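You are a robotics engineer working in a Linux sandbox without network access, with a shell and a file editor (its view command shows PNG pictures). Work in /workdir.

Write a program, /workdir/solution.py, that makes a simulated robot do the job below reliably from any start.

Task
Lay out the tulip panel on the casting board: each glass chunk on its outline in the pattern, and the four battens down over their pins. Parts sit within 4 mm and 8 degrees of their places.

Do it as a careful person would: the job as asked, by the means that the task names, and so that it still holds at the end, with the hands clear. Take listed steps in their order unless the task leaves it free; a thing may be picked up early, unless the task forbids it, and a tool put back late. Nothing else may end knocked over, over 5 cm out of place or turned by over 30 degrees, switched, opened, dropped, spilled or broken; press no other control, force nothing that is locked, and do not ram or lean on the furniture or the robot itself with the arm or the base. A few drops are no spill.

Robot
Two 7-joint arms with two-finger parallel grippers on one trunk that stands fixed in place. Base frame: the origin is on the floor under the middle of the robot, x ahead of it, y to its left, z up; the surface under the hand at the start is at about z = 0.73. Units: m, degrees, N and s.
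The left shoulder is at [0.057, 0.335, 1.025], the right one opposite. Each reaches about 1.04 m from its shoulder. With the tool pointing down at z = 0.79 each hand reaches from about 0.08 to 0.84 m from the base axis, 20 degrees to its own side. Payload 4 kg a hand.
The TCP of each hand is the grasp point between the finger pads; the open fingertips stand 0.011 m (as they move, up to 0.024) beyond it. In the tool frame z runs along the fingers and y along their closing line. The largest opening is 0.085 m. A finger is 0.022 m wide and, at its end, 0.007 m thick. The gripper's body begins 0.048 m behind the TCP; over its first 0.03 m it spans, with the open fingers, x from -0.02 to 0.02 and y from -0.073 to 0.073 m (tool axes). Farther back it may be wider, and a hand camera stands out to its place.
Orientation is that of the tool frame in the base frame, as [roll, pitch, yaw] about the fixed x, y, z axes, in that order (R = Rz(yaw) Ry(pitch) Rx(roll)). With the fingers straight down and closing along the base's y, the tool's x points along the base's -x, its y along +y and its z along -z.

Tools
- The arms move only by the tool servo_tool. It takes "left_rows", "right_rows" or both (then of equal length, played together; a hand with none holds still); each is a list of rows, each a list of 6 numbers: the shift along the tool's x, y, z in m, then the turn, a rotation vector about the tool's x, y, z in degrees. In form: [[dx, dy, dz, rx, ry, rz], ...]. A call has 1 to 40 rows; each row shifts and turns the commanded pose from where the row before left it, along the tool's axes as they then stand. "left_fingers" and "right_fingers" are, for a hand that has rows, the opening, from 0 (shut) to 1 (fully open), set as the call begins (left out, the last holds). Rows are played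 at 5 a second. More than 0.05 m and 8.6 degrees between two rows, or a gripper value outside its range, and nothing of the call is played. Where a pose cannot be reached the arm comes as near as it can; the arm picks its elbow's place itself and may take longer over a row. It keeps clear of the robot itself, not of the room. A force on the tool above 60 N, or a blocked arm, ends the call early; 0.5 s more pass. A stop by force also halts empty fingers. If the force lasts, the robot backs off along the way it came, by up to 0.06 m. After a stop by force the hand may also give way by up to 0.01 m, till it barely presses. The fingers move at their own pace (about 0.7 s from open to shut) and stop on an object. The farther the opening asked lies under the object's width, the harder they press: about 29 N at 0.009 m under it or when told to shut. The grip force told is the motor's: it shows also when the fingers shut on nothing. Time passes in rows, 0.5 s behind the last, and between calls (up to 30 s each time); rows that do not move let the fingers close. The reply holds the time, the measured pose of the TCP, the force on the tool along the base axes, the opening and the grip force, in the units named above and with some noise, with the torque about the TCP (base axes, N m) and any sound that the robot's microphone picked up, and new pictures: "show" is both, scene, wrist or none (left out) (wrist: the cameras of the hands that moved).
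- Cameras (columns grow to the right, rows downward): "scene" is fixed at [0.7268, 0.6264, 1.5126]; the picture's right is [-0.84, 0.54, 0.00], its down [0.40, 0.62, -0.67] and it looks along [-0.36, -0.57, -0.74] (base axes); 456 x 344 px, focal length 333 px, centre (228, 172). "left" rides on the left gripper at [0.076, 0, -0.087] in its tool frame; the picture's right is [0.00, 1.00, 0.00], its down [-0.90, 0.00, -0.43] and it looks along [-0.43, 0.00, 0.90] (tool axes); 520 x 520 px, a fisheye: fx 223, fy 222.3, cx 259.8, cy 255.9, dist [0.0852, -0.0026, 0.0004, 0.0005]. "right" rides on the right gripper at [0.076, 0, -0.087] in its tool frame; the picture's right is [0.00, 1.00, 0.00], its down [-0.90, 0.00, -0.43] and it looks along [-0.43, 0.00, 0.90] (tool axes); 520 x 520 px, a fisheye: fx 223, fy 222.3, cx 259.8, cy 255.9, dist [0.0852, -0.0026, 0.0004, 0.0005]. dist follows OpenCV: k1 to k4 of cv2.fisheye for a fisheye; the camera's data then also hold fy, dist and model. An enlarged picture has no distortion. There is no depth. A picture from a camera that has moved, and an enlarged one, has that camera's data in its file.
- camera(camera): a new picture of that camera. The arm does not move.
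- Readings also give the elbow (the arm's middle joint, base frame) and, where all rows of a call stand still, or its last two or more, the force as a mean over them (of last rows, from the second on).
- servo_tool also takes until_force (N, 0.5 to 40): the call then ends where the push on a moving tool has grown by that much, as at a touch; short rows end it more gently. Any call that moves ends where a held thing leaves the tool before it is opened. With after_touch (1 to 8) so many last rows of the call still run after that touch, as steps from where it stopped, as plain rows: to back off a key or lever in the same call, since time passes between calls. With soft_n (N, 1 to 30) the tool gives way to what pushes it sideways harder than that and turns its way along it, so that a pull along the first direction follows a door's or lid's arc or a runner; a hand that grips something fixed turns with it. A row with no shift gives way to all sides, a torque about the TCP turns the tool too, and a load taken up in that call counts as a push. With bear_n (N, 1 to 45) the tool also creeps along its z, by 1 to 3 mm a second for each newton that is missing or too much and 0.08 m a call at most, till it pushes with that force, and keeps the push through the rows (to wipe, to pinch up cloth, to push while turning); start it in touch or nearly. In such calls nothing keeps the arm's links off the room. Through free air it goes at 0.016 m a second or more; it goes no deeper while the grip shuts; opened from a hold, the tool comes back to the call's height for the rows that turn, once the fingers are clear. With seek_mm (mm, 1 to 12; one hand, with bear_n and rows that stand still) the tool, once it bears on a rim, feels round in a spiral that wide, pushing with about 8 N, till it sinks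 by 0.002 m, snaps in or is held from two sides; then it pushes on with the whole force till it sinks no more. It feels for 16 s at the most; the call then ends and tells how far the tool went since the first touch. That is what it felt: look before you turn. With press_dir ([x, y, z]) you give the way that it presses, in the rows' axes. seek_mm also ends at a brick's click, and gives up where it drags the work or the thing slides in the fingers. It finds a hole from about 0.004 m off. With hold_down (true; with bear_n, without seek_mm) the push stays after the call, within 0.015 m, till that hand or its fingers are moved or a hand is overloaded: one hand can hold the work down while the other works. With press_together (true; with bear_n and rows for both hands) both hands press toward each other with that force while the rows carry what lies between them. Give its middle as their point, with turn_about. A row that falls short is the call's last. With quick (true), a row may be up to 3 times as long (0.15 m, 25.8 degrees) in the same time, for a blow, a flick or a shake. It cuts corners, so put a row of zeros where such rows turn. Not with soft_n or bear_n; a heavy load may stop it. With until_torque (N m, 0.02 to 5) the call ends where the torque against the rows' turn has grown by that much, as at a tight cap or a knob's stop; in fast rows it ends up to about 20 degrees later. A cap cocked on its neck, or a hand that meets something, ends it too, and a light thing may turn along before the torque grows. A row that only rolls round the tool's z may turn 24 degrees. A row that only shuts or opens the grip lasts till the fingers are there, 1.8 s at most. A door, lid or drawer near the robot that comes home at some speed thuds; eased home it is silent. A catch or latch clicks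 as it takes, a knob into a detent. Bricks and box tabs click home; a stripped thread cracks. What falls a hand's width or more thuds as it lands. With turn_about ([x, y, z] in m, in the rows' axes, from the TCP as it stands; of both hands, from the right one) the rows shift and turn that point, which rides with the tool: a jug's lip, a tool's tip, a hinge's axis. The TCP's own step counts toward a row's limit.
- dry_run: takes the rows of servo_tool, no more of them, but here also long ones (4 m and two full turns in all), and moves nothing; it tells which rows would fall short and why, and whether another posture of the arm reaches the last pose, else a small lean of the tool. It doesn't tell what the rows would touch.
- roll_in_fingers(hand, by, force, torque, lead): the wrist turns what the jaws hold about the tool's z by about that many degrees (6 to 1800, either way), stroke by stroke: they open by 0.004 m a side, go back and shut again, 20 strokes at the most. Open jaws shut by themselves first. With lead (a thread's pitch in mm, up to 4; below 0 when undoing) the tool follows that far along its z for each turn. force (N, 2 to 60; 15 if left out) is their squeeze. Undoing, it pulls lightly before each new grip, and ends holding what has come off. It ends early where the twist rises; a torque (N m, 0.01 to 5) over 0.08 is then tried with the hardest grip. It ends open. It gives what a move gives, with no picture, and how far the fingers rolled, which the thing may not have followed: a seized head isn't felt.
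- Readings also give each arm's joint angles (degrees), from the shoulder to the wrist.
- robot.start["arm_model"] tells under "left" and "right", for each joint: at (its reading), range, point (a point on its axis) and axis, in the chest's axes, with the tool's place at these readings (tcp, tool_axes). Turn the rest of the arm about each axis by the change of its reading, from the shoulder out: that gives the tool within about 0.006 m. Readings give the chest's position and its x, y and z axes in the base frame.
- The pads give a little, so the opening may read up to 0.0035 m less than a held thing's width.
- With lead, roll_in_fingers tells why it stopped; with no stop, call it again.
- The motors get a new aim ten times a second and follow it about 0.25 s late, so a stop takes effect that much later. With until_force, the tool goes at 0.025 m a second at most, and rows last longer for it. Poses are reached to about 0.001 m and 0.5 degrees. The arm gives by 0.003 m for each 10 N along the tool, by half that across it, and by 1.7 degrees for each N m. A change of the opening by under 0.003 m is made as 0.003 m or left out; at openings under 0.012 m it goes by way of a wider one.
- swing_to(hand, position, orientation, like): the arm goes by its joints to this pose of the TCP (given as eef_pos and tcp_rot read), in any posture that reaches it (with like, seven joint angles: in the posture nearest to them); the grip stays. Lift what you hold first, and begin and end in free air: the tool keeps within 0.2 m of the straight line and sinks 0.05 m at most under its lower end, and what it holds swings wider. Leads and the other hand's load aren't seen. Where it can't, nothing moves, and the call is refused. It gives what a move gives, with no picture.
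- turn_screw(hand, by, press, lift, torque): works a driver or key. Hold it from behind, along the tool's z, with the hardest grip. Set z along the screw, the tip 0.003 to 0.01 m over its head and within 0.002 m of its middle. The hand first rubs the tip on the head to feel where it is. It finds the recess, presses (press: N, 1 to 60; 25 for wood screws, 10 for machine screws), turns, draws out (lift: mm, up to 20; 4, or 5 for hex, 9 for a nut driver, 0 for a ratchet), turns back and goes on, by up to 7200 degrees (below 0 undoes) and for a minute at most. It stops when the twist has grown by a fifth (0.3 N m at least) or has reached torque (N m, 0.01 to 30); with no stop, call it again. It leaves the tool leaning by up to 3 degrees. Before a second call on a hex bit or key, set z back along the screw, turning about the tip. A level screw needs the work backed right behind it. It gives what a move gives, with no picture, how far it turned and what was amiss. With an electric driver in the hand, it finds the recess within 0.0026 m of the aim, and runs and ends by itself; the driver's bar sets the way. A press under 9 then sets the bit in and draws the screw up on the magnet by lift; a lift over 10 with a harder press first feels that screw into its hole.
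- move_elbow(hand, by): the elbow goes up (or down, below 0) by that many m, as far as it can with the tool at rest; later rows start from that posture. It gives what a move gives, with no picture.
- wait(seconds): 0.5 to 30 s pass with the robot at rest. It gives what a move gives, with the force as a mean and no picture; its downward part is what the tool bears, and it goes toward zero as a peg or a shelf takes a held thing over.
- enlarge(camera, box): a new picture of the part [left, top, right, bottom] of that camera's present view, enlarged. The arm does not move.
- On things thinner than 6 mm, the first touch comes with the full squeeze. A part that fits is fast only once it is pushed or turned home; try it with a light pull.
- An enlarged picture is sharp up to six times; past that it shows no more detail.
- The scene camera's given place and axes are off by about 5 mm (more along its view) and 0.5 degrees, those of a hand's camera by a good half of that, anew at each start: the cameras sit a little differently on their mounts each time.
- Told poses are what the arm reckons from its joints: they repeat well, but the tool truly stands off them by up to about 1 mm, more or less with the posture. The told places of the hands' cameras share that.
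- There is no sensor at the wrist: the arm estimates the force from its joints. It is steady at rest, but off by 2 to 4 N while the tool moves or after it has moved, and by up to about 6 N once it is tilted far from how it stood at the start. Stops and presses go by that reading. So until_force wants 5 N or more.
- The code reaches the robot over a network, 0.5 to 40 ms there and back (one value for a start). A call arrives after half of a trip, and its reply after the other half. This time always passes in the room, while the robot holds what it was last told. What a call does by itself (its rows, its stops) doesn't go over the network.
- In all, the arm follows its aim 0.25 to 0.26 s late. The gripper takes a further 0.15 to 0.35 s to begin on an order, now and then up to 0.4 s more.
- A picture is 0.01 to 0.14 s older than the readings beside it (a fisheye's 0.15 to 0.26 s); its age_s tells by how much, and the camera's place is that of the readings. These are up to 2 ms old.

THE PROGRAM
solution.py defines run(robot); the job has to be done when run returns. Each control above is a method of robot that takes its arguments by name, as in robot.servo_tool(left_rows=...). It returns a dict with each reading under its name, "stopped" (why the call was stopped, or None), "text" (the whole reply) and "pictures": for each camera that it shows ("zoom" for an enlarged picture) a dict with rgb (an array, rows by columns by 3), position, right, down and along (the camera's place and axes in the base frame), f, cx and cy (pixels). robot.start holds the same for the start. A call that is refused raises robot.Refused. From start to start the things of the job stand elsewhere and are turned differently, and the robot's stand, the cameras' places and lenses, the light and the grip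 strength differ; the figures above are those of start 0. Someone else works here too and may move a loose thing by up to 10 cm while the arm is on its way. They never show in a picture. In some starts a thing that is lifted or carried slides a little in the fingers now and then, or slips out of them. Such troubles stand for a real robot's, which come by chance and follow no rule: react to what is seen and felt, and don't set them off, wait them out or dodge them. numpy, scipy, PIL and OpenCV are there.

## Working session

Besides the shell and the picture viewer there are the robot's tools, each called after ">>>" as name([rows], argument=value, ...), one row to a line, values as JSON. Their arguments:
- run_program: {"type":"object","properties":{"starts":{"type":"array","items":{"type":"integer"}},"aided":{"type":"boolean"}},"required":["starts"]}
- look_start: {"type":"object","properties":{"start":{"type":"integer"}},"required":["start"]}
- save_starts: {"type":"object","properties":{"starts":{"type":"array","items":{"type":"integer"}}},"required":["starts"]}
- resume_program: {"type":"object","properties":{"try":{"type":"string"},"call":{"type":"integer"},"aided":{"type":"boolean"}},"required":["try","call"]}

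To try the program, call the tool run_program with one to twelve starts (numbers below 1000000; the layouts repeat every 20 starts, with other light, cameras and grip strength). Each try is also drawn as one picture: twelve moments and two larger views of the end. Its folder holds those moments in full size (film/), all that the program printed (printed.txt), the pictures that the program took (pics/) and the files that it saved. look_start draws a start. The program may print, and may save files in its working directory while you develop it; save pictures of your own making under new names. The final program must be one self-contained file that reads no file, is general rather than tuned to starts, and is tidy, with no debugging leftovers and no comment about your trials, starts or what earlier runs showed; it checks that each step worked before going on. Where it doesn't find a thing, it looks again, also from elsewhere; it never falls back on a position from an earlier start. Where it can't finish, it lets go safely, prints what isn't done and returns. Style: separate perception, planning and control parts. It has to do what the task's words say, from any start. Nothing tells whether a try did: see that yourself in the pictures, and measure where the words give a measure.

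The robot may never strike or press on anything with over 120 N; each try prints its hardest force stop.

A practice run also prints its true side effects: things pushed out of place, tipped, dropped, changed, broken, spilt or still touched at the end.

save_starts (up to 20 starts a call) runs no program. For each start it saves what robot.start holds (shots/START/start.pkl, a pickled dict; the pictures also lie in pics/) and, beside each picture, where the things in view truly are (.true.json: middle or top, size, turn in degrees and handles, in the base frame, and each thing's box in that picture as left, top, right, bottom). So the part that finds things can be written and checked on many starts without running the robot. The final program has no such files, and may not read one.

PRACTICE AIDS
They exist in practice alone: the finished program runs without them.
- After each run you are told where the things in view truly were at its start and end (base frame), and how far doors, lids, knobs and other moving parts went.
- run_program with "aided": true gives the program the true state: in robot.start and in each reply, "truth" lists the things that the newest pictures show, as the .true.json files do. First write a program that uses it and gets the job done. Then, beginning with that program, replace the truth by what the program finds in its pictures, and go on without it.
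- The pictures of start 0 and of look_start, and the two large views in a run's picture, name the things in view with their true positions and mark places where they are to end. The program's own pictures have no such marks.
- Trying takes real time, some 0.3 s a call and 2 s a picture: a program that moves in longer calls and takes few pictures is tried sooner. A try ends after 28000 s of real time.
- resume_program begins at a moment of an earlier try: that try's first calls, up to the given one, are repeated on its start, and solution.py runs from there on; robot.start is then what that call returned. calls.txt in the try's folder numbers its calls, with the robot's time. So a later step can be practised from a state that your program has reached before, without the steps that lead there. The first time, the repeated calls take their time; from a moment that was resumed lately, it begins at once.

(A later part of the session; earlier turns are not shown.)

View /workdir/view/a.png

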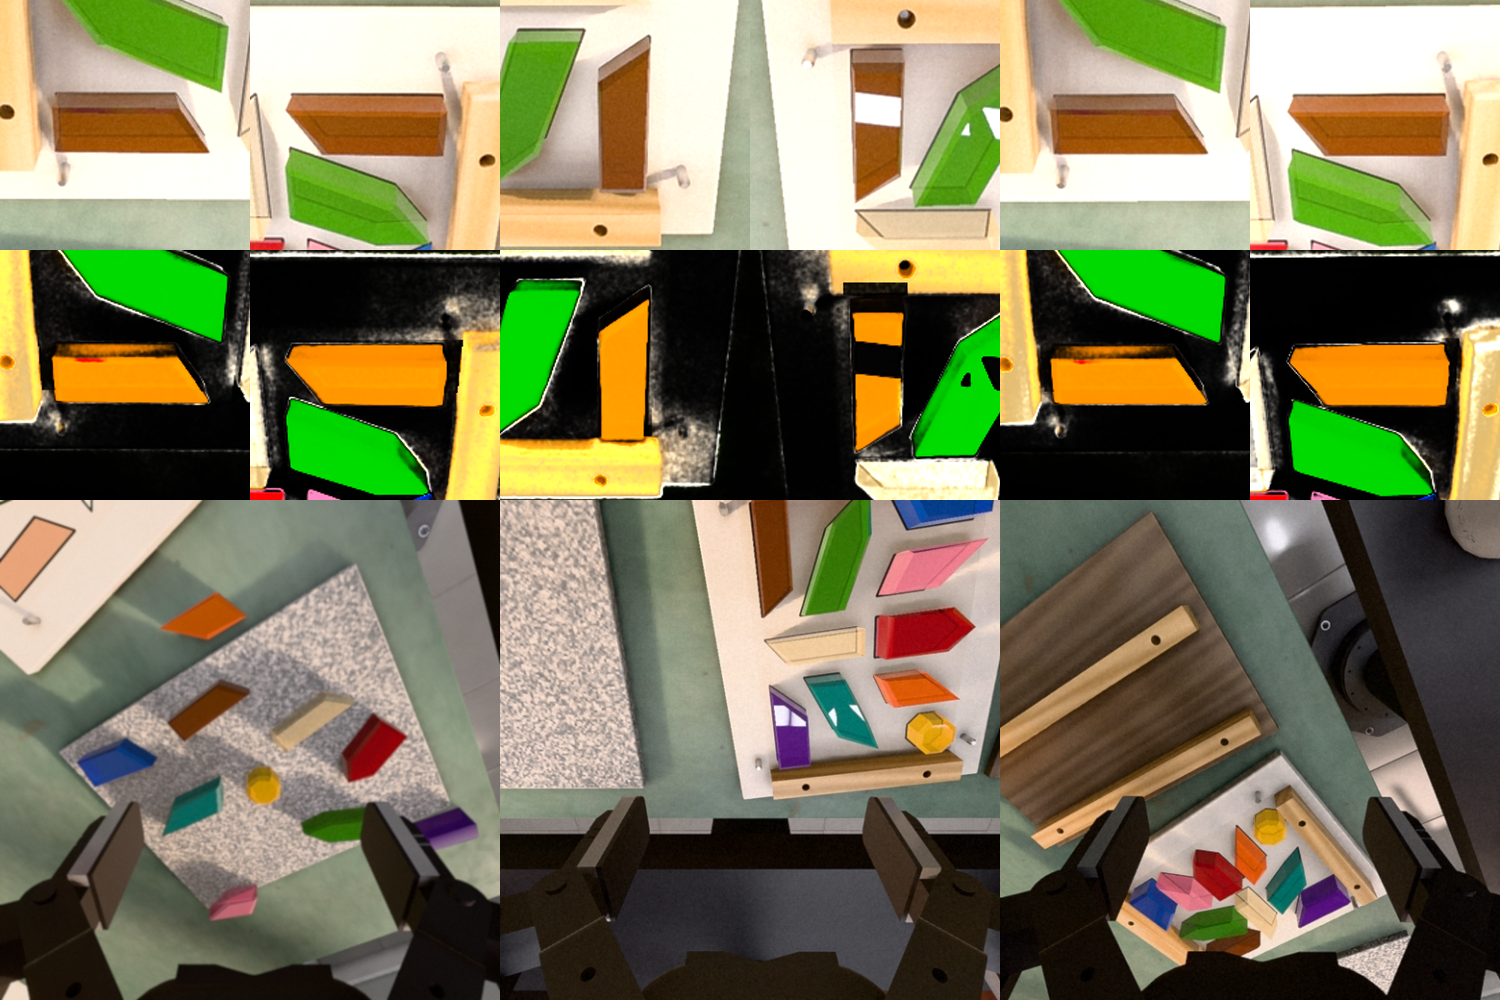

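```bash
cd /workdir; wc -l src/*.py; cat src/a_model.py src/b_view.py
```

```text
  320 src/a_model.py
  177 src/b_view.py
  282 src/c_parts.py
  105 src/c_plate.py
  110 src/c_track.py
  116 src/d_motion.py
  313 src/e_plan.py
  199 src/f_control.py
  389 src/g_job.py
 2011 total
"""Lay out the tulip panel: ten glass chunks on their outlines, then four battens over their pins.

The file has five parts: the shapes of the job, perception, planning, control, and the job itself.
Lengths are in metres and angles in radians unless a name says otherwise. A pose is a 4 x 4 matrix;
most helpers also take stacks of poses or points.
"""
from contextlib import contextmanager
from dataclasses import dataclass, field, replace
from functools import cache, partial
from itertools import accumulate, combinations, permutations, product
from typing import NamedTuple

import cv2
import numpy as np
from scipy.optimize import least_squares
from scipy.spatial.transform import Rotation

MM = 0.001
DEG = np.pi / 180
UP = np.array([0.0, 0.0, 1.0])
HANDS = ("left", "right")


# ======================================================================================
# Shapes: poses, convex solids, the panel, its parts and the gripper
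# ======================================================================================

def pose(position=(0, 0, 0), rotvec=(0, 0, 0)):
    """The pose, or stack of poses, with this origin and rotation vector."""
    position, rotvec = np.broadcast_arrays(np.asarray(position, float), np.asarray(rotvec, float))
    out = np.zeros(position.shape[:-1] + (4, 4))
    turn = Rotation.from_rotvec(rotvec.reshape(-1, 3).copy()).as_matrix()
    out[..., :3, :3] = turn.reshape(position.shape + (3,))
    out[..., :3, 3] = position
    out[..., 3, 3] = 1
    return out


def frame(origin, x_axis, y_axis):
    """The pose whose x and y axes point (as nearly as they can) the given ways."""
    x_axis = unit(np.asarray(x_axis, float))
    z_axis = unit(np.cross(x_axis, y_axis))
    out = pose(origin)
    out[:3, :3] = np.column_stack([x_axis, np.cross(z_axis, x_axis), z_axis])
    return out


def inverse(poses):
    out = np.array(poses)
    out[..., :3, :3] = np.swapaxes(poses[..., :3, :3], -1, -2)
    out[..., :3, 3:] = -out[..., :3, :3] @ poses[..., :3, 3:]
    return out


def carry(poses, points):
    """Points (n, 3) given in a frame, or in each of a stack of frames, in the outer frame."""
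    return points @ np.swapaxes(poses[..., :3, :3], -1, -2) + poses[..., None, :3, 3]


def shifted(poses, offset):
    """The poses moved by an offset along the outer frame's axes."""
    out = np.array(poses)
    out[..., :3, 3] += offset
    return out


def turned(poses, rotvec):
    """The poses turned where they stand, about the outer frame's axes."""
    out = pose(rotvec=rotvec) @ poses
    out[..., :3, 3] = poses[..., :3, 3]
    return out


def rotvec_of(poses):
    turn = poses[..., :3, :3]
    return Rotation.from_matrix(turn.reshape(-1, 3, 3)).as_rotvec().reshape(turn.shape[:-1])


def angle_between(a, b):
    return np.linalg.norm(rotvec_of(inverse(a) @ b), axis=-1)


def yaw_of(poses):
    return np.arctan2(poses[..., 1, 0], poses[..., 0, 0])


def unit(vectors):
    return vectors / np.maximum(np.linalg.norm(vectors, axis=-1, keepdims=True), 1e-12)


def wrapped(angle):
    return (angle + np.pi) % (2 * np.pi) - np.pi


def at_height(points, z):
    return np.column_stack([points, np.full(len(points), z)])


def rectangle(length, width):
    return np.array([(-1, -1), (1, -1), (1, 1), (-1, 1)]) * (length / 2, width / 2)


def along_polygon(corners, spacing, trim=0.0):
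    """Evenly spaced points on an anticlockwise polygon's sides, with the outward normals."""
    points, normals = [], []
    for a, b in zip(corners, np.roll(corners, -1, 0)):
        length = np.linalg.norm(b - a)
        way = (b - a) / length
        count = max(2, int((length - 2 * trim) / spacing) + 1)
        points.append(a + np.linspace(trim, length - trim, count)[:, None] * way)
        normals.append(np.tile([way[1], -way[0]], (count, 1)))
    return np.vstack(points), np.vstack(normals)


class Prism:
    """A convex solid: an anticlockwise polygon drawn out along z from `low` to `high`.

    A `chamfer` (height, smaller polygon) takes off the top edges. The faces are numbered:
    bottom, top, sides, chamfers.
    """

    def __init__(self, outline, low, high, chamfer=None):
        self.outline = outline = np.asarray(outline, float)
        rings = [at_height(outline, low), at_height(outline, high)]
        if chamfer is not None:
            rings[1:] = at_height(outline, high - chamfer[0]), at_height(chamfer[1], high)
        n = len(outline)
        self.corners = np.vstack(rings)
        walls = [unit(np.cross(np.roll(lower, -1, 0) - lower, upper - lower))
                 for lower, upper in zip(rings, rings[1:])]
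        self.normals = np.vstack([-UP, UP, *walls])
        self.offsets = (self.corners @ self.normals.T).max(0)
        edges = []  # Each as (corner, corner, face, face).
        for ring, i in product(range(len(rings)), range(n)):
            here, after, is_last = ring * n + i, ring * n + (i + 1) % n, ring == len(rings) - 1
            edges.append((here, after, 2 + here - n if ring else 0, 1 if is_last else 2 + here))
            if not is_last:
                edges.append((after, after + n, 2 + here, 2 + after))
        self.edges = np.array(edges)
        # Planes that touch the edges keep distances from shrinking round sharp corners.
        bevels = unit(self.normals[self.edges[:, 2]] + self.normals[self.edges[:, 3]])
        self._planes = np.vstack([self.normals, bevels])
        self._reach = (self.corners @ self._planes.T).max(0)

    def distance(self, points):
        """How far the hull of the points (n, 3) lies outside; never more than the true gap."""
        return ((points @ self._planes.T).min(-2) - self._reach).max(-1)

    def edge_points(self, spacing):
        ends = self.corners[self.edges[:, :2]]
        return np.vstack([np.linspace(a, b, int(np.linalg.norm(b - a) / spacing) + 2)
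                          for a, b in ends])

    def hides(self, eye, points, margin):
        """Which of the points lie behind or in the solid, grown by `margin`, seen from `eye`."""
        start = self._planes @ eye - self._reach - margin
        rate = (points - eye) @ self._planes.T
        crossing = -start / np.where(np.abs(rate) < 1e-12, 1e-12, rate)
        enters = np.where(rate < 0, crossing, 0).max(-1)
        leaves = np.where(rate >= 0, crossing, 1).min(-1)
        return enters < leaves


def box(*ranges_mm):
    (x0, x1), (y0, y1), heights = np.array(ranges_mm) * MM
    return Prism([(x0, y0), (x1, y0), (x1, y1), (x0, y1)], *heights)


def gap(these, those):
    """The least distance between two lists of (solid, pose); the poses may be stacks."""
    least = 1.0
    for (a, a_lies), (b, b_lies) in product(these, those):
        b_in_a = inverse(a_lies) @ b_lies
        least = np.minimum(least, np.maximum(a.distance(carry(b_in_a, b.corners)),
                                             b.distance(carry(inverse(b_in_a), a.corners))))
    return least


def lowest(pieces):
    """The height of the lowest corner in a list of (solid, pose); the poses may be stacks."""
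    return np.min([carry(lies, solid.corners)[..., 2].min(-1) for solid, lies in pieces], axis=0)


# The panel. The board's frame has its origin in the middle of the top face and the tulip upright
# along y. The outlines are in millimetres, in an order that leaves the fingers room beside each.
OUTLINES = {
    "blue": [(-102, 14), (-72, 32), (-72, 78), (-102, 78)],
    "pink": [(-31, 12), (-31, 48), (-57, 78), (-57, 24)],
    "orange": [(31, 12), (57, 24), (57, 78), (31, 48)],
    "red": [(-16, 12), (16, 12), (16, 60), (0, 78), (-16, 60)],
    "yellow": [(88 + 17.5 * np.cos(a), 60 + 17.5 * np.sin(a))
               for a in np.arange(22.5, 360, 45) * DEG],
    "cream": [(-10, -78), (10, -62), (10, -3), (-10, -3)],
    "green": [(-25, -48), (-25, -18), (-70, 0), (-98, -2), (-80, -26)],
    "teal": [(25, -48), (76, -24), (92, 12), (66, 2), (25, -18)],
    "brown": [(-102, -78), (-28, -78), (-44, -55), (-102, -55)],
    "purple": [(28, -78), (102, -78), (102, -49), (54, -49)],
}
TABLE_Z = 0.73
TRAY_HEIGHT = 10 * MM
SLAB = box((-2000, 2000), (-2000, 2000), (-100, 0))
BOARD_HEIGHT, BOARD_BEVEL = 18 * MM, 0.75 * MM
BOARD = Prism(rectangle(288 * MM, 236 * MM), -BOARD_HEIGHT, 0)
PIN_HEIGHT = 16 * MM
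PIN = Prism(rectangle(6 * MM, 6 * MM), 0, PIN_HEIGHT)
GLASS_HEIGHT, CHAMFER, TOP_SCALE = 22 * MM, 3 * MM, 0.88
MARK_SPACING = 3 * MM
BATTEN_WIDTH, BATTEN_HEIGHT, HOLE_RADIUS = 20 * MM, 24 * MM, 3.75 * MM


class Kind:
    """A sort of part. Its frame sits at its centre of mass, with z up as it lies on the board."""

    def __init__(self, name, colour, solid, places, symmetries=(), holes=()):
        self.name, self.colour, self.solid = name, colour, solid
        self.height = height = solid.offsets[:2].sum()
        self.places = [shifted(place, UP * height / 2) for place in places]
        self.symmetries = pose(rotvec=[(0, 0, 0), *symmetries])
        self.holes = np.array(holes, float).reshape(-1, 3)
        self.is_batten = len(holes) > 0
        self.radius = np.linalg.norm(self.solid.corners, axis=1).max()
        sides = np.roll(solid.outline, -1, 0) - solid.outline
        self.lengthwise = unit(np.r_[max(sides, key=np.linalg.norm), 0])
        self.rests, self.marks = self._rests(), self._marks()

    def _rests(self):
        """The different ways in which the part can lie on a level floor at z = 0."""
        rests = []
        for normal, height in zip(self.solid.normals, self.solid.offsets):
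            side = np.cross(normal, (1, 0.1, 0.01))
            rest = shifted(inverse(frame((0, 0, 0), side, np.cross(side, normal))), UP * height)
            stable = self.solid.distance(normal[None] * height) < 1e-6
            known = any((rest @ self.symmetries)[:, 2, :3].dot(other[2, :3]).max() > 0.999
                        for other in rests)
            if stable and height < 22 * MM and not known:
                rests.append(rest)
        return rests

    def _marks(self):
        """Points on the edges and round the holes, with the edge's way and its two faces at each.

        Seen from outside, the first face lies to the right of the way.
        """
        marks = []
        for a, b, *faces in self.solid.edges:
            a, b = self.solid.corners[[a, b]]
            count = min(round(np.linalg.norm(b - a) / MARK_SPACING), 24)
            way = unit(np.cross(*self.solid.normals[faces[::-1]]))
            marks += [(a + (i + 0.5) / count * (b - a), way, faces) for i in range(count)]
        for hole, face, angle in product(self.holes, (0, 1), np.arange(12) * 30 * DEG):
            spoke = np.array([np.cos(angle), np.sin(angle), 0])
            marks.append((hole + spoke * HOLE_RADIUS + self.solid.normals[face] * self.height / 2,
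                          np.cross(self.solid.normals[face], spoke), (face, face)))
        return [np.array(column) for column in zip(*marks)]

    def nearest_alike(self, lies, other):
        """Of the poses that look the same as `lies`, the one turned most like `other`."""
        alike = lies @ self.symmetries
        return alike[np.argmin(angle_between(alike, other))]

    def apart(self, a, b):
        """The distance and the angle between two poses of the part."""
        return np.linalg.norm(a[:3, 3] - b[:3, 3]), angle_between(self.nearest_alike(a, b), b)

    def is_near(self, a, b, distance, angle):
        return bool((np.array(self.apart(a, b)) < (distance, angle)).all())

    def tilt(self, lies):
        return np.arccos(np.clip((lies @ self.symmetries)[:, 2, 2].max(), -1, 1))


def glass_kind(colour):
    outline = np.array(OUTLINES[colour], float)
    moments = cv2.moments(outline.astype(np.float32))
    centre = np.array([moments["m10"], moments["m01"]]) / moments["m00"]
    symmetries = [UP * a * DEG for a in range(45, 360, 45)] if colour == "yellow" else []
    outline = (outline - centre) * MM
    solid = Prism(outline, -GLASS_HEIGHT / 2, GLASS_HEIGHT / 2, (CHAMFER, outline * TOP_SCALE))
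    return Kind(colour + " chunk", colour, solid, [pose([*centre * MM, 0])], symmetries)


def batten_kind(name, length, hole, middle, yaw):
    places = [pose(side * np.array([*middle, 0]), UP * yaw) for side in (1, -1)]
    solid = Prism(rectangle(length, BATTEN_WIDTH), -BATTEN_HEIGHT / 2, BATTEN_HEIGHT / 2)
    return Kind(name, "wood", solid, places, np.eye(3) * np.pi, [(-hole, 0, 0), (hole, 0, 0)])


CHUNKS = [glass_kind(colour) for colour in OUTLINES]
BATTENS = [batten_kind("short batten", 172 * MM, 55 * MM, (122 * MM, 0), np.pi / 2),
           batten_kind("long batten", 264 * MM, 100 * MM, (0, 97 * MM), 0)]
PIN_FEET = np.vstack([carry(place, kind.holes) * (1, 1, 0)
                      for kind in BATTENS for place in kind.places])


def pins(board):
    return [(PIN, board @ pose(foot)) for foot in PIN_FEET]


# The gripper. A finger's frame sits on the inner edge of its tip; the rest is in the tool frame.
FULL_OPENING = 85.3 * MM
PAD_WIDTH = 22 * MM
FINGER = [box((-11, 11), (0, 7.5), (-38, 0)), box((-8, 8), (7, 13.2), (-40, -5.8)),
          box((-15, 15), (0, 22), (-46, -39)), box((-19, 19), (-2, 38), (-74, -44))]
PALM = box((-20, 20), (-73, 73), (-100, -48))
WRIST = [box((-55, 38), (-40, 40), (-145, -82)), box((38, 101), (-18, 18), (-125, -80)),
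         box((-46, 88), (-50, 50), (-180, -140)), box((-46, 46), (-46, 46), (-330, -180))]
CAMERA_ON_TOOL = frame((0.076, 0, -0.087), (0, 1, 0), (-0.902, 0, -0.431))


def tip_reach(opening):
    """How far the fingertips stand beyond the TCP: they swing on links."""
    link = 57.2 * MM
    return 24 * MM - link * (1 - np.sqrt(1 - (opening / 2 / link - 0.092) ** 2))


def gripper(tools, openings, rest=(PALM, *WRIST)):
    """The hand as a list of (solid, pose), for one tool pose and opening or for stacks of them."""
    finger = pose(np.stack([0 * openings, openings / 2, tip_reach(openings)], -1))
    fingers = [tools @ finger, tools @ pose(rotvec=UP * np.pi) @ finger]
    return [*product(FINGER, fingers), *((solid, tools) for solid in rest)]


# ======================================================================================
# Perception
# ======================================================================================

class View:
    """One picture, with its lens, its camera's place, and the solids of its hand and load."""

    def __init__(self, picture, camera, hand=(), load=()):
        self.rgb = picture["rgb"]
        self.focal = np.array([picture["f"], picture.get("fy", picture["f"])])
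        self.bend = picture["dist"] if picture.get("model") == "fisheye" else None
        # The fisheye's centre is counted from the picture's corner, not from its first pixel.
        self.centre = np.array([picture["cx"], picture["cy"]]) - (0 if self.bend is None else 0.5)
        self.told = frame(picture["position"], picture["right"], picture["down"])
        self.camera, self.hand, self.load = camera, hand, load
        self.board = pose()  # Where the print lies, whose colours must not be taken for glass.
        self.cache = {}

    @property
    def pose(self):
        return self.told @ self.camera.mount

    @property
    def eye(self):
        return self.pose[:3, 3]

    def project(self, points):
        own = (points - self.eye) @ self.pose[:3, :3]
        if self.bend is None:
            return own[..., :2] / np.maximum(own[..., 2:], 1e-3) * self.focal + self.centre
        off = np.maximum(np.linalg.norm(own[..., :2], axis=-1, keepdims=True), 1e-9)
        angle = np.arctan2(off, own[..., 2:])
        angle *= 1 + angle ** 2 * np.polyval(self.bend[::-1], angle ** 2)
        return own[..., :2] / off * angle * self.focal + self.centre

    def on_level(self, points, z):
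        """Where the lines of sight to the points meet the height z."""
        rays = points - self.eye
        return self.eye + rays * (z - self.eye[2]) / np.minimum(rays[..., 2:], -1e-3)

    def pixel_size(self, point):
        return np.linalg.norm(point - self.eye) / self.focal[0]

    def shadow(self, points):
        """The mask of the convex hull of the points, as seen in this picture."""
        mask = np.zeros(self.rgb.shape[:2], np.uint8)
        pixels = np.clip(self.project(points), -2000, 2000)
        cv2.fillConvexPoly(mask, cv2.convexHull(np.round(pixels).astype(np.int32)), 1)
        return mask

    @property
    def clear(self):
        """1 where the picture shows the room; 0 on the hand and outside the lens's circle."""
        if "clear" not in self.cache:
            blocked = np.zeros(self.rgb.shape[:2], np.uint8)
            for solid, lies in self.hand:
                blocked |= self.shadow(carry(lies, solid.edge_points(10 * MM)))
            rim = 2 * round(self.focal[0] / 150) + 1
            blocked = cv2.dilate(blocked, np.ones((rim, rim), np.uint8))
            if self.bend is not None:
                rows, columns = np.indices(blocked.shape)
                blocked |= np.hypot(columns - self.centre[0], rows - self.centre[1]) > 252
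            self.cache["clear"] = 1 - blocked.astype(np.float32)
        return self.cache["clear"]

    def shows(self, points, covers=()):
        """Which of the points are in sight, and not behind the covers: (solid, pose) pairs."""
        shown = sample(self.clear, self.project(points)) > 0.99
        for solid, lies in covers:
            own = carry(inverse(lies), np.vstack([self.eye, points]))
            shown &= ~solid.hides(own[0], own[1:], 2 * MM)
        return shown


@dataclass
class Camera:
    """What is learnt about a camera: how far it sits off its told place, and its white."""
    mount: np.ndarray = field(default_factory=pose)
    white: np.ndarray = field(default_factory=lambda: np.ones(3))


def sample(image, pixels):
    """The image's values at sub-pixel places; zero outside it."""
    shape = pixels.shape[:-1] + image.shape[2:]
    if pixels.size == 0:
        return np.zeros(shape, image.dtype)
    grid = pixels.reshape(-1, pixels.shape[-2] if pixels.ndim > 2 else 1, 2).astype(np.float32)
    return cv2.remap(image, grid, None, cv2.INTER_LINEAR).reshape(shape)


def level_grid(low, high, step, z):
    """The middles of the cells of a level map, as (rows along y, columns along x, 3)."""
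    x, y = np.meshgrid(np.arange(low[0], high[0], step), np.arange(low[1], high[1], step))
    return np.dstack([x, y, np.full_like(x, z)])


# ---- Fitting poses to edges -----------------------------------------------------------

LINE_WIDTH = 1.8 * MM
FREE, UNTILTED = np.array([(1, 1, 1, 1, 1, 1), (1, 1, 1, 0, 0, 1)])
LEVEL, SLIDING = np.array([(1, 1, 0, 0, 0, 1), (1, 0, 1, 0, 0, 0)])
ROUGH, FINE = np.array([10, 6]) * MM, np.array([5, 3, 2]) * MM


class Edges(NamedTuple):
    """Where a view should show edges, and what was found there."""
    spots: np.ndarray
    across: np.ndarray  # The outward way, square to the edge and to the line of sight.
    trust: np.ndarray  # How well an edge can be expected to show, from 0 to 1.
    offset: np.ndarray  # How far across it was found.
    plain: np.ndarray  # How plainly, from 0 to 1.

    def hits(self, slack):
        """How well each edge lies at its spot, given that the whole view may be a little off."""
        pull = self.across.T * self.trust * self.plain
        shift = np.linalg.solve(pull @ self.across + np.eye(3), pull @ self.offset)
        misses = self.offset - self.across @ unit(shift) * min(np.linalg.norm(shift), 1.2 * MM)
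        return self.trust * self.plain * np.exp(-(misses / slack) ** 2)


def find_edges(view, spots, across, trust, reach, shade, dark_line=False):
    """Look across each spot for a drop in `shade`, a function of pixels, or for a dark line."""
    if len(spots) == 0:
        return Edges(spots, across, trust, trust, trust)
    step = max(0.6 * view.pixel_size(spots.mean(0)), reach / 12)
    side = max(2, round(LINE_WIDTH / step)) if dark_line else 2
    count = int(reach / step) + side + 3
    offsets = np.arange(-count, count + 1) * step
    pixels = view.project(spots[:, None] + offsets[:, None] * across[:, None])
    profile = cv2.GaussianBlur(shade(pixels), (7, 1), 1.1)
    inner, middle, outer = profile[:, :-2 * side], profile[:, side:-side], profile[:, 2 * side:]
    response = np.minimum(inner, outer) - middle if dark_line else inner - outer
    before, peak, after = response[:, :-2], response[:, 1:-1], response[:, 2:]
    offsets = offsets[side + 1:-side - 1]
    nearness = np.maximum(1 - 0.4 * (offsets / reach) ** 2, 0)
    height = np.tanh(peak) * (peak >= np.maximum(before, after)) * nearness
    best = np.arange(len(spots)), height.argmax(1)
    bend = np.minimum(before - 2 * peak + after, -1e-9)[best]
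    offset = offsets[best[1]] + step * np.clip((before - after)[best] / (2 * bend), -1, 1)
    is_clear = view.shows(spots + (offset + 4 * step)[:, None] * across)
    return Edges(spots, across, trust, offset, np.clip(height[best] / 0.7, 0, 1) ** 2 * is_clear)


def fit_pose(edges_of, lies, size, views, reaches, freedom, axes=np.eye(3)):
    """Move a thing till its edges lie on those in the pictures, looked for within each reach.

    `freedom` marks the shifts and turns, along the columns of `axes`, that are allowed. Besides,
    blur may swell or shrink the shape, and each view as a whole may be off by a little.
    """
    basis = np.kron(np.eye(2), axes) * freedom * np.repeat([1, 1 / size], 3)
    for reach in reaches:
        rows, offsets, weights = [], [], []
        for view, which in zip(views, np.eye(len(views))):
            spots, across, trust, offset, plain = edges_of(lies, view, reach)
            motion = np.hstack([across, np.cross(spots - lies[:3, 3], across)]) @ basis
            rows.append(np.column_stack([motion, trust, np.kron(which, across)]))
            offsets.append(offset)
            weights.append(plain * trust * MM / max(view.pixel_size(lies[:3, 3]), 0.4 * MM))
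        rows, offsets, weights = np.vstack(rows), np.hstack(offsets), np.hstack(weights)
        firmness = weights.sum() * (1 if reach > 3 * MM else 0.05) + 1
        damping = np.diag([0.05] * 6 + [firmness] * (rows.shape[1] - 6))
        change = np.zeros(rows.shape[1])
        for tolerance in reach * np.array([1, 0.5, 0.35, 0.25]):
            pull = rows.T * weights / (1 + ((rows @ change - offsets) / tolerance) ** 2)
            change = np.linalg.solve(pull @ rows + damping, pull @ offsets)
        change = basis @ change[:6]
        lies = turned(shifted(lies, change[:3]), change[3:])
    return lies


def checked_edges(edges_of, lies, view):
    """The edges found close to where they should be, and how well each lies there."""
    slack = 0.3 * MM + 1.2 * view.pixel_size(lies[:3, 3])
    edges = edges_of(lies, view, min(1.2 * MM + 1.5 * slack, FINE[0]))
    return edges, edges.hits(slack)
```

```bash
cd /workdir; cat src/c_parts.py
```

```text
# ---- What things are made of ----------------------------------------------------------

# Each material's hue (degrees), saturation and brightness, each with its spread; the spread of
# the brightness is a factor. A material may look more than one way.
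GLASS_HUES = {"red": -4, "orange": 27, "brown": 29, "yellow": 47, "green": 100, "teal": 179,
              "blue": -143, "purple": -90}
GLASS_BRIGHTNESS = {"orange": 0.5, "yellow": 0.5, "brown": 0.24}
PRINT_COLOURS = {"red": (193, 98, 113), "pink": (218, 154, 184), "orange": (223, 152, 97),
                 "blue": (89, 135, 210), "yellow": (224, 203, 107), "green": (127, 182, 113),
                 "teal": (90, 186, 195), "cream": (228, 225, 219), "brown": (164, 127, 102),
                 "purple": (160, 128, 212)}
INK_SPREADS = (3, 0.06, 1.2)


def to_hsv(rgb):
    """Hue in degrees, and saturation and brightness from 0 to 1."""
    flat = np.asarray(rgb, np.float32).reshape(1, -1, 3) / 255
    return cv2.cvtColor(flat, cv2.COLOR_RGB2HSV).reshape(np.shape(rgb))


MATERIALS = [
    *((colour, hue, 3.5, saturation, spread, GLASS_BRIGHTNESS.get(colour, 0.31), 1.35)
      for colour, hue in GLASS_HUES.items() for saturation, spread in ((0.94, 0.07), (0.72, 0.14))),
    ("pink", -17, 8, 0.46, 0.08, 0.52, 1.4),
    ("cream", 43, 4, 0.25, 0.07, 0.52, 1.4),
    ("wood", 35, 2.5, 0.42, 0.10, 0.64, 1.3),
    ("wood", 37, 2.5, 0.78, 0.15, 0.28, 1.5),
    ("grey", 0, 180, 0.01, 0.035, 0.6, 1.6),
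    ("table", 148, 20, 0.23, 0.09, 0.35, 1.5),
    ("table", 135, 22, 0.5, 0.18, 0.14, 1.5),
    ("tray", 18, 10, 0.25, 0.12, 0.35, 1.35),
    ("tray", 28, 3.5, 0.55, 0.15, 0.24, 1.35),
]
COMMONNESS = {"grey": 2, "table": 4, "tray": 3}


def likelihood(shades, *material):
    """How well pixels, given as two chroma values and a brightness, suit a material."""
    hue, hue_spread, saturation, spread, brightness, factor = np.float32(material)
    a, b, seen = shades
    cos, sin = np.cos(np.radians(hue)), np.sin(np.radians(hue))
    noise = (0.006 + 0.004 / seen) ** 2
    along, across = noise + spread ** 2, noise + (saturation * np.radians(hue_spread)) ** 2
    miss = ((a * cos + b * sin - saturation) ** 2 / along + (b * cos - a * sin) ** 2 / across
            + (np.log(seen / brightness) / np.log(factor)) ** 2)
    return (1 + miss / 8) ** -5.5 / np.sqrt(along * across) / np.log(factor)


def material_maps(view):
    """For each material, how likely each pixel is to show it."""
    if "materials" not in view.cache:
        rgb = cv2.GaussianBlur(view.rgb / view.camera.white, (0, 0), 0.7)
        hue, saturation, brightness = np.moveaxis(to_hsv(rgb), -1, 0)
        chroma = cv2.polarToCart(saturation, hue, angleInDegrees=True)
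        shades = np.array([*chroma, brightness + 0.02])
        odds = {"other": np.full_like(hue, 0.15)}
        for name, *material in MATERIALS:
            odds[name] = odds.get(name, 0) + likelihood(shades, *material) * COMMONNESS.get(name, 1)
        for chunk in CHUNKS:
            outline = at_height(chunk.solid.outline * 1.25, -chunk.height / 2)
            printed = view.shadow(carry(view.board @ chunk.places[0], outline)) > 0
            ink = np.column_stack([to_hsv(PRINT_COLOURS[chunk.colour]), INK_SPREADS]).ravel()
            odds["other"][printed] += likelihood(shades[:, printed], *ink)
        # Glass seldom lies against wood or other glass, so those count little against it.
        plain = odds.pop("other") + odds.pop("grey") + odds.pop("table")
        tray = odds.pop("tray")
        rivals = sum(odds.values()) + tray
        maps = {name: own / (plain + own + 0.2 * (rivals - own)) for name, own in odds.items()}
        maps["wood"] *= np.clip(shades[2] / 0.65, 0, 1) ** 2 * odds["wood"] / (odds["wood"] + tray)
        view.cache["materials"] = maps
    return view.cache["materials"]


def tint_map(view):
    """The picture with its brightness played down, so that shadows count less than colours."""
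    if "tints" not in view.cache:
        rgb = cv2.GaussianBlur(view.rgb.astype(np.float32), (0, 0), 0.7)
        view.cache["tints"] = rgb - 0.6 * rgb.mean(2, keepdims=True)
    return view.cache["tints"]


# ---- The parts ------------------------------------------------------------------------

LEVELS = TABLE_Z + np.array([0, TRAY_HEIGHT, BOARD_HEIGHT])
MAP_STEP = 3 * MM
PLAINLY_THERE, THERE, RARITY = 0.55, 0.38, 0.05


def part_outline(kind, covers, lies, view):
    """The spots, outward ways and trust of the part's edges that this view should show."""
    eye = carry(inverse(lies), view.eye[None])[0]
    facing = (kind.solid.normals @ eye - kind.solid.offsets) / np.linalg.norm(eye)
    shown = np.clip(facing / 0.25, 0, 1)  # A face seen at a grazing angle is hard to make out.
    if kind.is_batten:  # Wood that looks upward is lit better, so all edges of the top show.
        shown *= np.clip(0.4 + 0.8 * kind.solid.normals @ lies[2, :3], 0.4, 1)
    points, ways, faces = kind.marks
    step = shown[faces[:, 0]] - shown[faces[:, 1]] * (faces[:, 0] != faces[:, 1])
    across = unit(np.cross(ways, points - eye)) * np.sign(step)[:, None] @ lies[:3, :3].T
    spots = carry(lies, points)
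    used = np.flatnonzero(np.abs(step) > 0.3)
    used = used[view.shows(spots[used], covers)]
    spots, trust = spots[used], step[used] ** 2
    if not kind.is_batten:  # The line printed round a chunk's place confuses edges near it.
        behind = view.on_level(spots, view.board[2, 3])
        own = carry(inverse(view.board @ kind.places[0]), behind) * (1, 1, 0)
        trust[kind.solid.distance(own[:, None]) < 2.5 * MM] *= 0.2
    return spots, across[used], trust


def part_edges(kind, covers, lies, view, reach):
    """A wide search for the part's edges goes by its material, a narrow one by its top's look."""
    material = partial(sample, material_maps(view)[kind.colour])
    tint = partial(sample, tint_map(view))

    def likeness(pixels):
        top = view.project(carry(lies, kind.marks[0][::3] * 0.5) + UP * 6 * MM)
        free_of_glare = top[material(top) >= 0.3 * material(top).max()]
        unlike = tint(pixels) - np.median(tint(free_of_glare), 0)
        return -1.6 * np.log(np.linalg.norm(unlike, axis=-1) + 10)

    shade = material if reach > FINE[0] else likeness
    return find_edges(view, *part_outline(kind, covers, lies, view), reach, shade)


def fit_part(kind, lies, views, covers, *how):
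    return fit_pose(partial(part_edges, kind, covers), lies, kind.radius, views, *how)


def colour_match(kind, lies, views, covers):
    """How much more of the part's material lies just within its edges than just outside them."""
    total, count = 0, 5
    for view in views:
        spots, across, trust = part_outline(kind, covers, lies, view)
        probes = spots[:, None] + np.array([[-4], [-2], [2], [4]]) * MM * across[:, None]
        material = sample(material_maps(view)[kind.colour], view.project(probes))
        total += trust @ material @ (0.5, 0.5, -0.5, -0.5)
        count += trust.sum()
    return total / count


def agreement(kind, lies, views, covers):
    """How well the pictures show the part at this pose: from 0 (not at all) to about 1."""
    totals, counts = np.zeros(2), np.array([4.0, 2.0])
    for view in views:
        edges, hits = checked_edges(partial(part_edges, kind, covers), lies, view)
        off_holes = carry(inverse(lies), edges.spots)[:, None, :2] - kind.holes[:, :2]
        on_hole = (np.linalg.norm(off_holes, axis=-1) < 1.1 * HOLE_RADIUS).any(1)
        totals += np.bincount(on_hole, hits, 2)
        counts += np.bincount(on_hole, edges.trust, 2)
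    score = totals[0] / counts[0]
    # The holes tell a batten's top from its side.
    score += 0.4 * (totals[1] - 0.4 * score * (counts[1] - 2)) / counts[1]
    return score * np.clip(colour_match(kind, lies, views, covers) / 0.45, 0, 1)


def is_over(board, point):
    return BOARD.distance(carry(inverse(board), point[None]) * (1, 1, 0)) < MM


def laid_flat(kind, lies, levels):
    """The part laid on its lowest face, on the nearest of the levels."""
    downward = kind.solid.normals @ lies[:3, :3].T
    face = downward[:, 2].argmin()
    heights = levels + kind.solid.offsets[face]
    height = heights[np.abs(heights - lies[2, 3]).argmin()]
    return shifted(turned(lies, np.cross(downward[face], -UP)), UP * (height - lies[2, 3]))


def in_sight(kind, lies, views):
    """How many of the views take in the part; one that shows a share of it counts by that share."""
    return sum(view.shows(carry(lies, kind.marks[0])).mean() for view in views)


def settle(kind, lies, views, covers):
    """The part's likeliest pose near a rough one, with its score: flat, or else propped up."""
    levels = LEVELS[2:] if is_over(views[0].board, lies[:3, 3]) else LEVELS[:2]
    flat = fit_part(kind, laid_flat(kind, lies, levels), views, covers, FINE, LEVEL)
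    free = fit_part(kind, lies, views, covers, np.r_[ROUGH, FINE[0], FINE], FREE)
    found = [(agreement(kind, flat, views, covers), flat)]
    flat = laid_flat(kind, free, levels)
    lifts = (carry(free, kind.solid.corners) - carry(flat, kind.solid.corners))[:, 2]
    if np.ptp(lifts) < 6 * MM and np.abs(lifts.mean()) < 5 * MM:
        flat = fit_part(kind, flat, views, covers, FINE[1:], LEVEL)
        found.append((agreement(kind, flat, views, covers), flat))
    elif gap([(kind.solid, free)], [(BOARD, views[0].board), (SLAB, pose(UP * TABLE_Z))]) > -4 * MM:
        drop = min(levels - lowest([(kind.solid, free)]), key=abs)
        is_on_floor = abs(drop) < 4 * MM
        found.append((agreement(kind, free, views, covers) - RARITY * (1 if is_on_floor else 3),
                      shifted(free, UP * drop * is_on_floor)))
    score, lies = max(found, key=lambda item: item[0])
    score *= min(in_sight(kind, lies, views), 1)
    return score - RARITY * (1 - np.cos(kind.tilt(lies))), lies


def is_held_as_meant(kind, view):
    """Whether the load shows about as well where it should be as anywhere else along the jaws."""
    (_, lies), = view.load
    along, shifts = unit(np.cross(view.pose[:3, 0], UP)), np.arange(-50, 51) * 2 * MM
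    scores = np.array([agreement(kind, other, [view], ()) + colour_match(kind, other, [view], ())
                       for other in pose(shifts[:, None] * along) @ lies])
    return scores[np.abs(shifts) < 11 * MM].max() > scores.max() - 0.15


def slide_in_hand(kind, view):
    """How far a held batten has slid along its length, in its own frame, if that shows plainly."""
    (_, lies), = view.load
    fitted = fit_part(kind, lies, [view], (), np.r_[FINE[0], FINE], SLIDING, lies[:3, :3])
    slide = (inverse(lies) @ fitted)[0, 3]
    is_plain = agreement(kind, fitted, [view], ()) > THERE and abs(slide) > 1.5 * MM
    return np.array([slide * is_plain, 0, 0])


def material_from_above(kind, views, grid, covers):
    """A map of how likely the cells of a level grid are to be of the part's material."""
    total, count = np.zeros((2, *grid.shape[:2]), np.float32)
    for view in views:
        pixels = view.project(grid)
        clear = sample(view.clear, pixels)
        total += sample(material_maps(view)[kind.colour], pixels) * clear
        count += clear
    for solid, lies in covers:
        corners = (carry(lies, solid.corners) - grid[0, 0])[:, :2] / MAP_STEP
        hull = cv2.convexHull(np.round(corners).astype(np.int32))
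        cv2.polylines(cv2.fillConvexPoly(total, hull, 0), [hull], True, 0, 3)
    return total / (count + 0.7)


def part_guesses(kind, views, low, high, floor, covers):
    """Rough poses: where a map of the part's material looks like one of its footprints."""
    grid = level_grid(low, high, MAP_STEP, floor + 11 * MM)
    seen = material_from_above(kind, views, grid, covers)
    dense = cv2.blur(seen, (5, 5))
    if dense.max() < 0.2:
        return []
    half = int(kind.radius / MAP_STEP) + 5
    left, top, width, height = cv2.boundingRect(np.uint8(dense > 0.55 * dense.max()))
    grid = grid[top:top + height, left:left + width]
    seen = np.pad(seen, half)[top:top + height + 2 * half, left:left + width + 2 * half]
    guesses = []
    for rest in kind.rests:
        found = []
        for yaw in np.arange(0, 180 if kind.is_batten else 360, 3 if kind.is_batten else 12) * DEG:
            lies = pose(rotvec=UP * yaw) @ rest
            corners = carry(lies, kind.solid.corners)[:, :2] / MAP_STEP + half
            inside = np.zeros((2 * half + 1,) * 2, np.float32)
            hull = cv2.convexHull(np.round(corners * 8).astype(np.int32))
            cv2.fillConvexPoly(inside, hull, 1, shift=3)
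            ring = cv2.dilate(inside, np.ones((9, 9))) - cv2.dilate(inside, np.ones((3, 3)))
            match = cv2.matchTemplate(seen, inside / inside.sum() - ring / ring.sum(), cv2.TM_CCORR)
            for _ in range(3):
                row, column = np.unravel_index(match.argmax(), match.shape)
                found.append((match[row, column], shifted(lies, [*grid[row, column, :2], floor])))
                match[max(0, row - 10):row + 11, max(0, column - 10):column + 11] = -1
        guesses += distinct(kind, found, 20 * MM, 60 * DEG)
    return [lies for match, lies in guesses if match > 0.1]


def distinct(kind, scored, distance, angle):
    """The (score, pose) pairs, best first, without those that are near a better one."""
    kept = []
    for value, lies in sorted(scored, key=lambda item: -item[0]):
        if all(np.linalg.norm(lies[:3, 3] - other[:3, 3]) > distance
               or kind.apart(lies, other)[1] > angle for _, other in kept):
            kept.append((value, lies))
        if len(kept) == 6:
            break
    return kept


def find_part(kind, views, low, high, covers):
    """The part's likeliest pose within the bounds, with its score; it may lie on other parts."""
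    found = [(0, None)]
    for floor in LEVELS[1] - 2 * MM, LEVELS[2] + 14 * MM:
        if max(score for score, _ in found) < PLAINLY_THERE:
            rough = [fit_part(kind, lies, views, covers, ROUGH, UNTILTED)
                     for lies in part_guesses(kind, views, low, high, floor, covers)]
            rough = [(colour_match(kind, lies, views, covers), lies) for lies in rough]
            found += [settle(kind, lies, views, covers)
                      for match, lies in distinct(kind, rough, 3 * MM, 10 * DEG) if match > 0.15]
    return max(found, key=lambda item: item[0])
```

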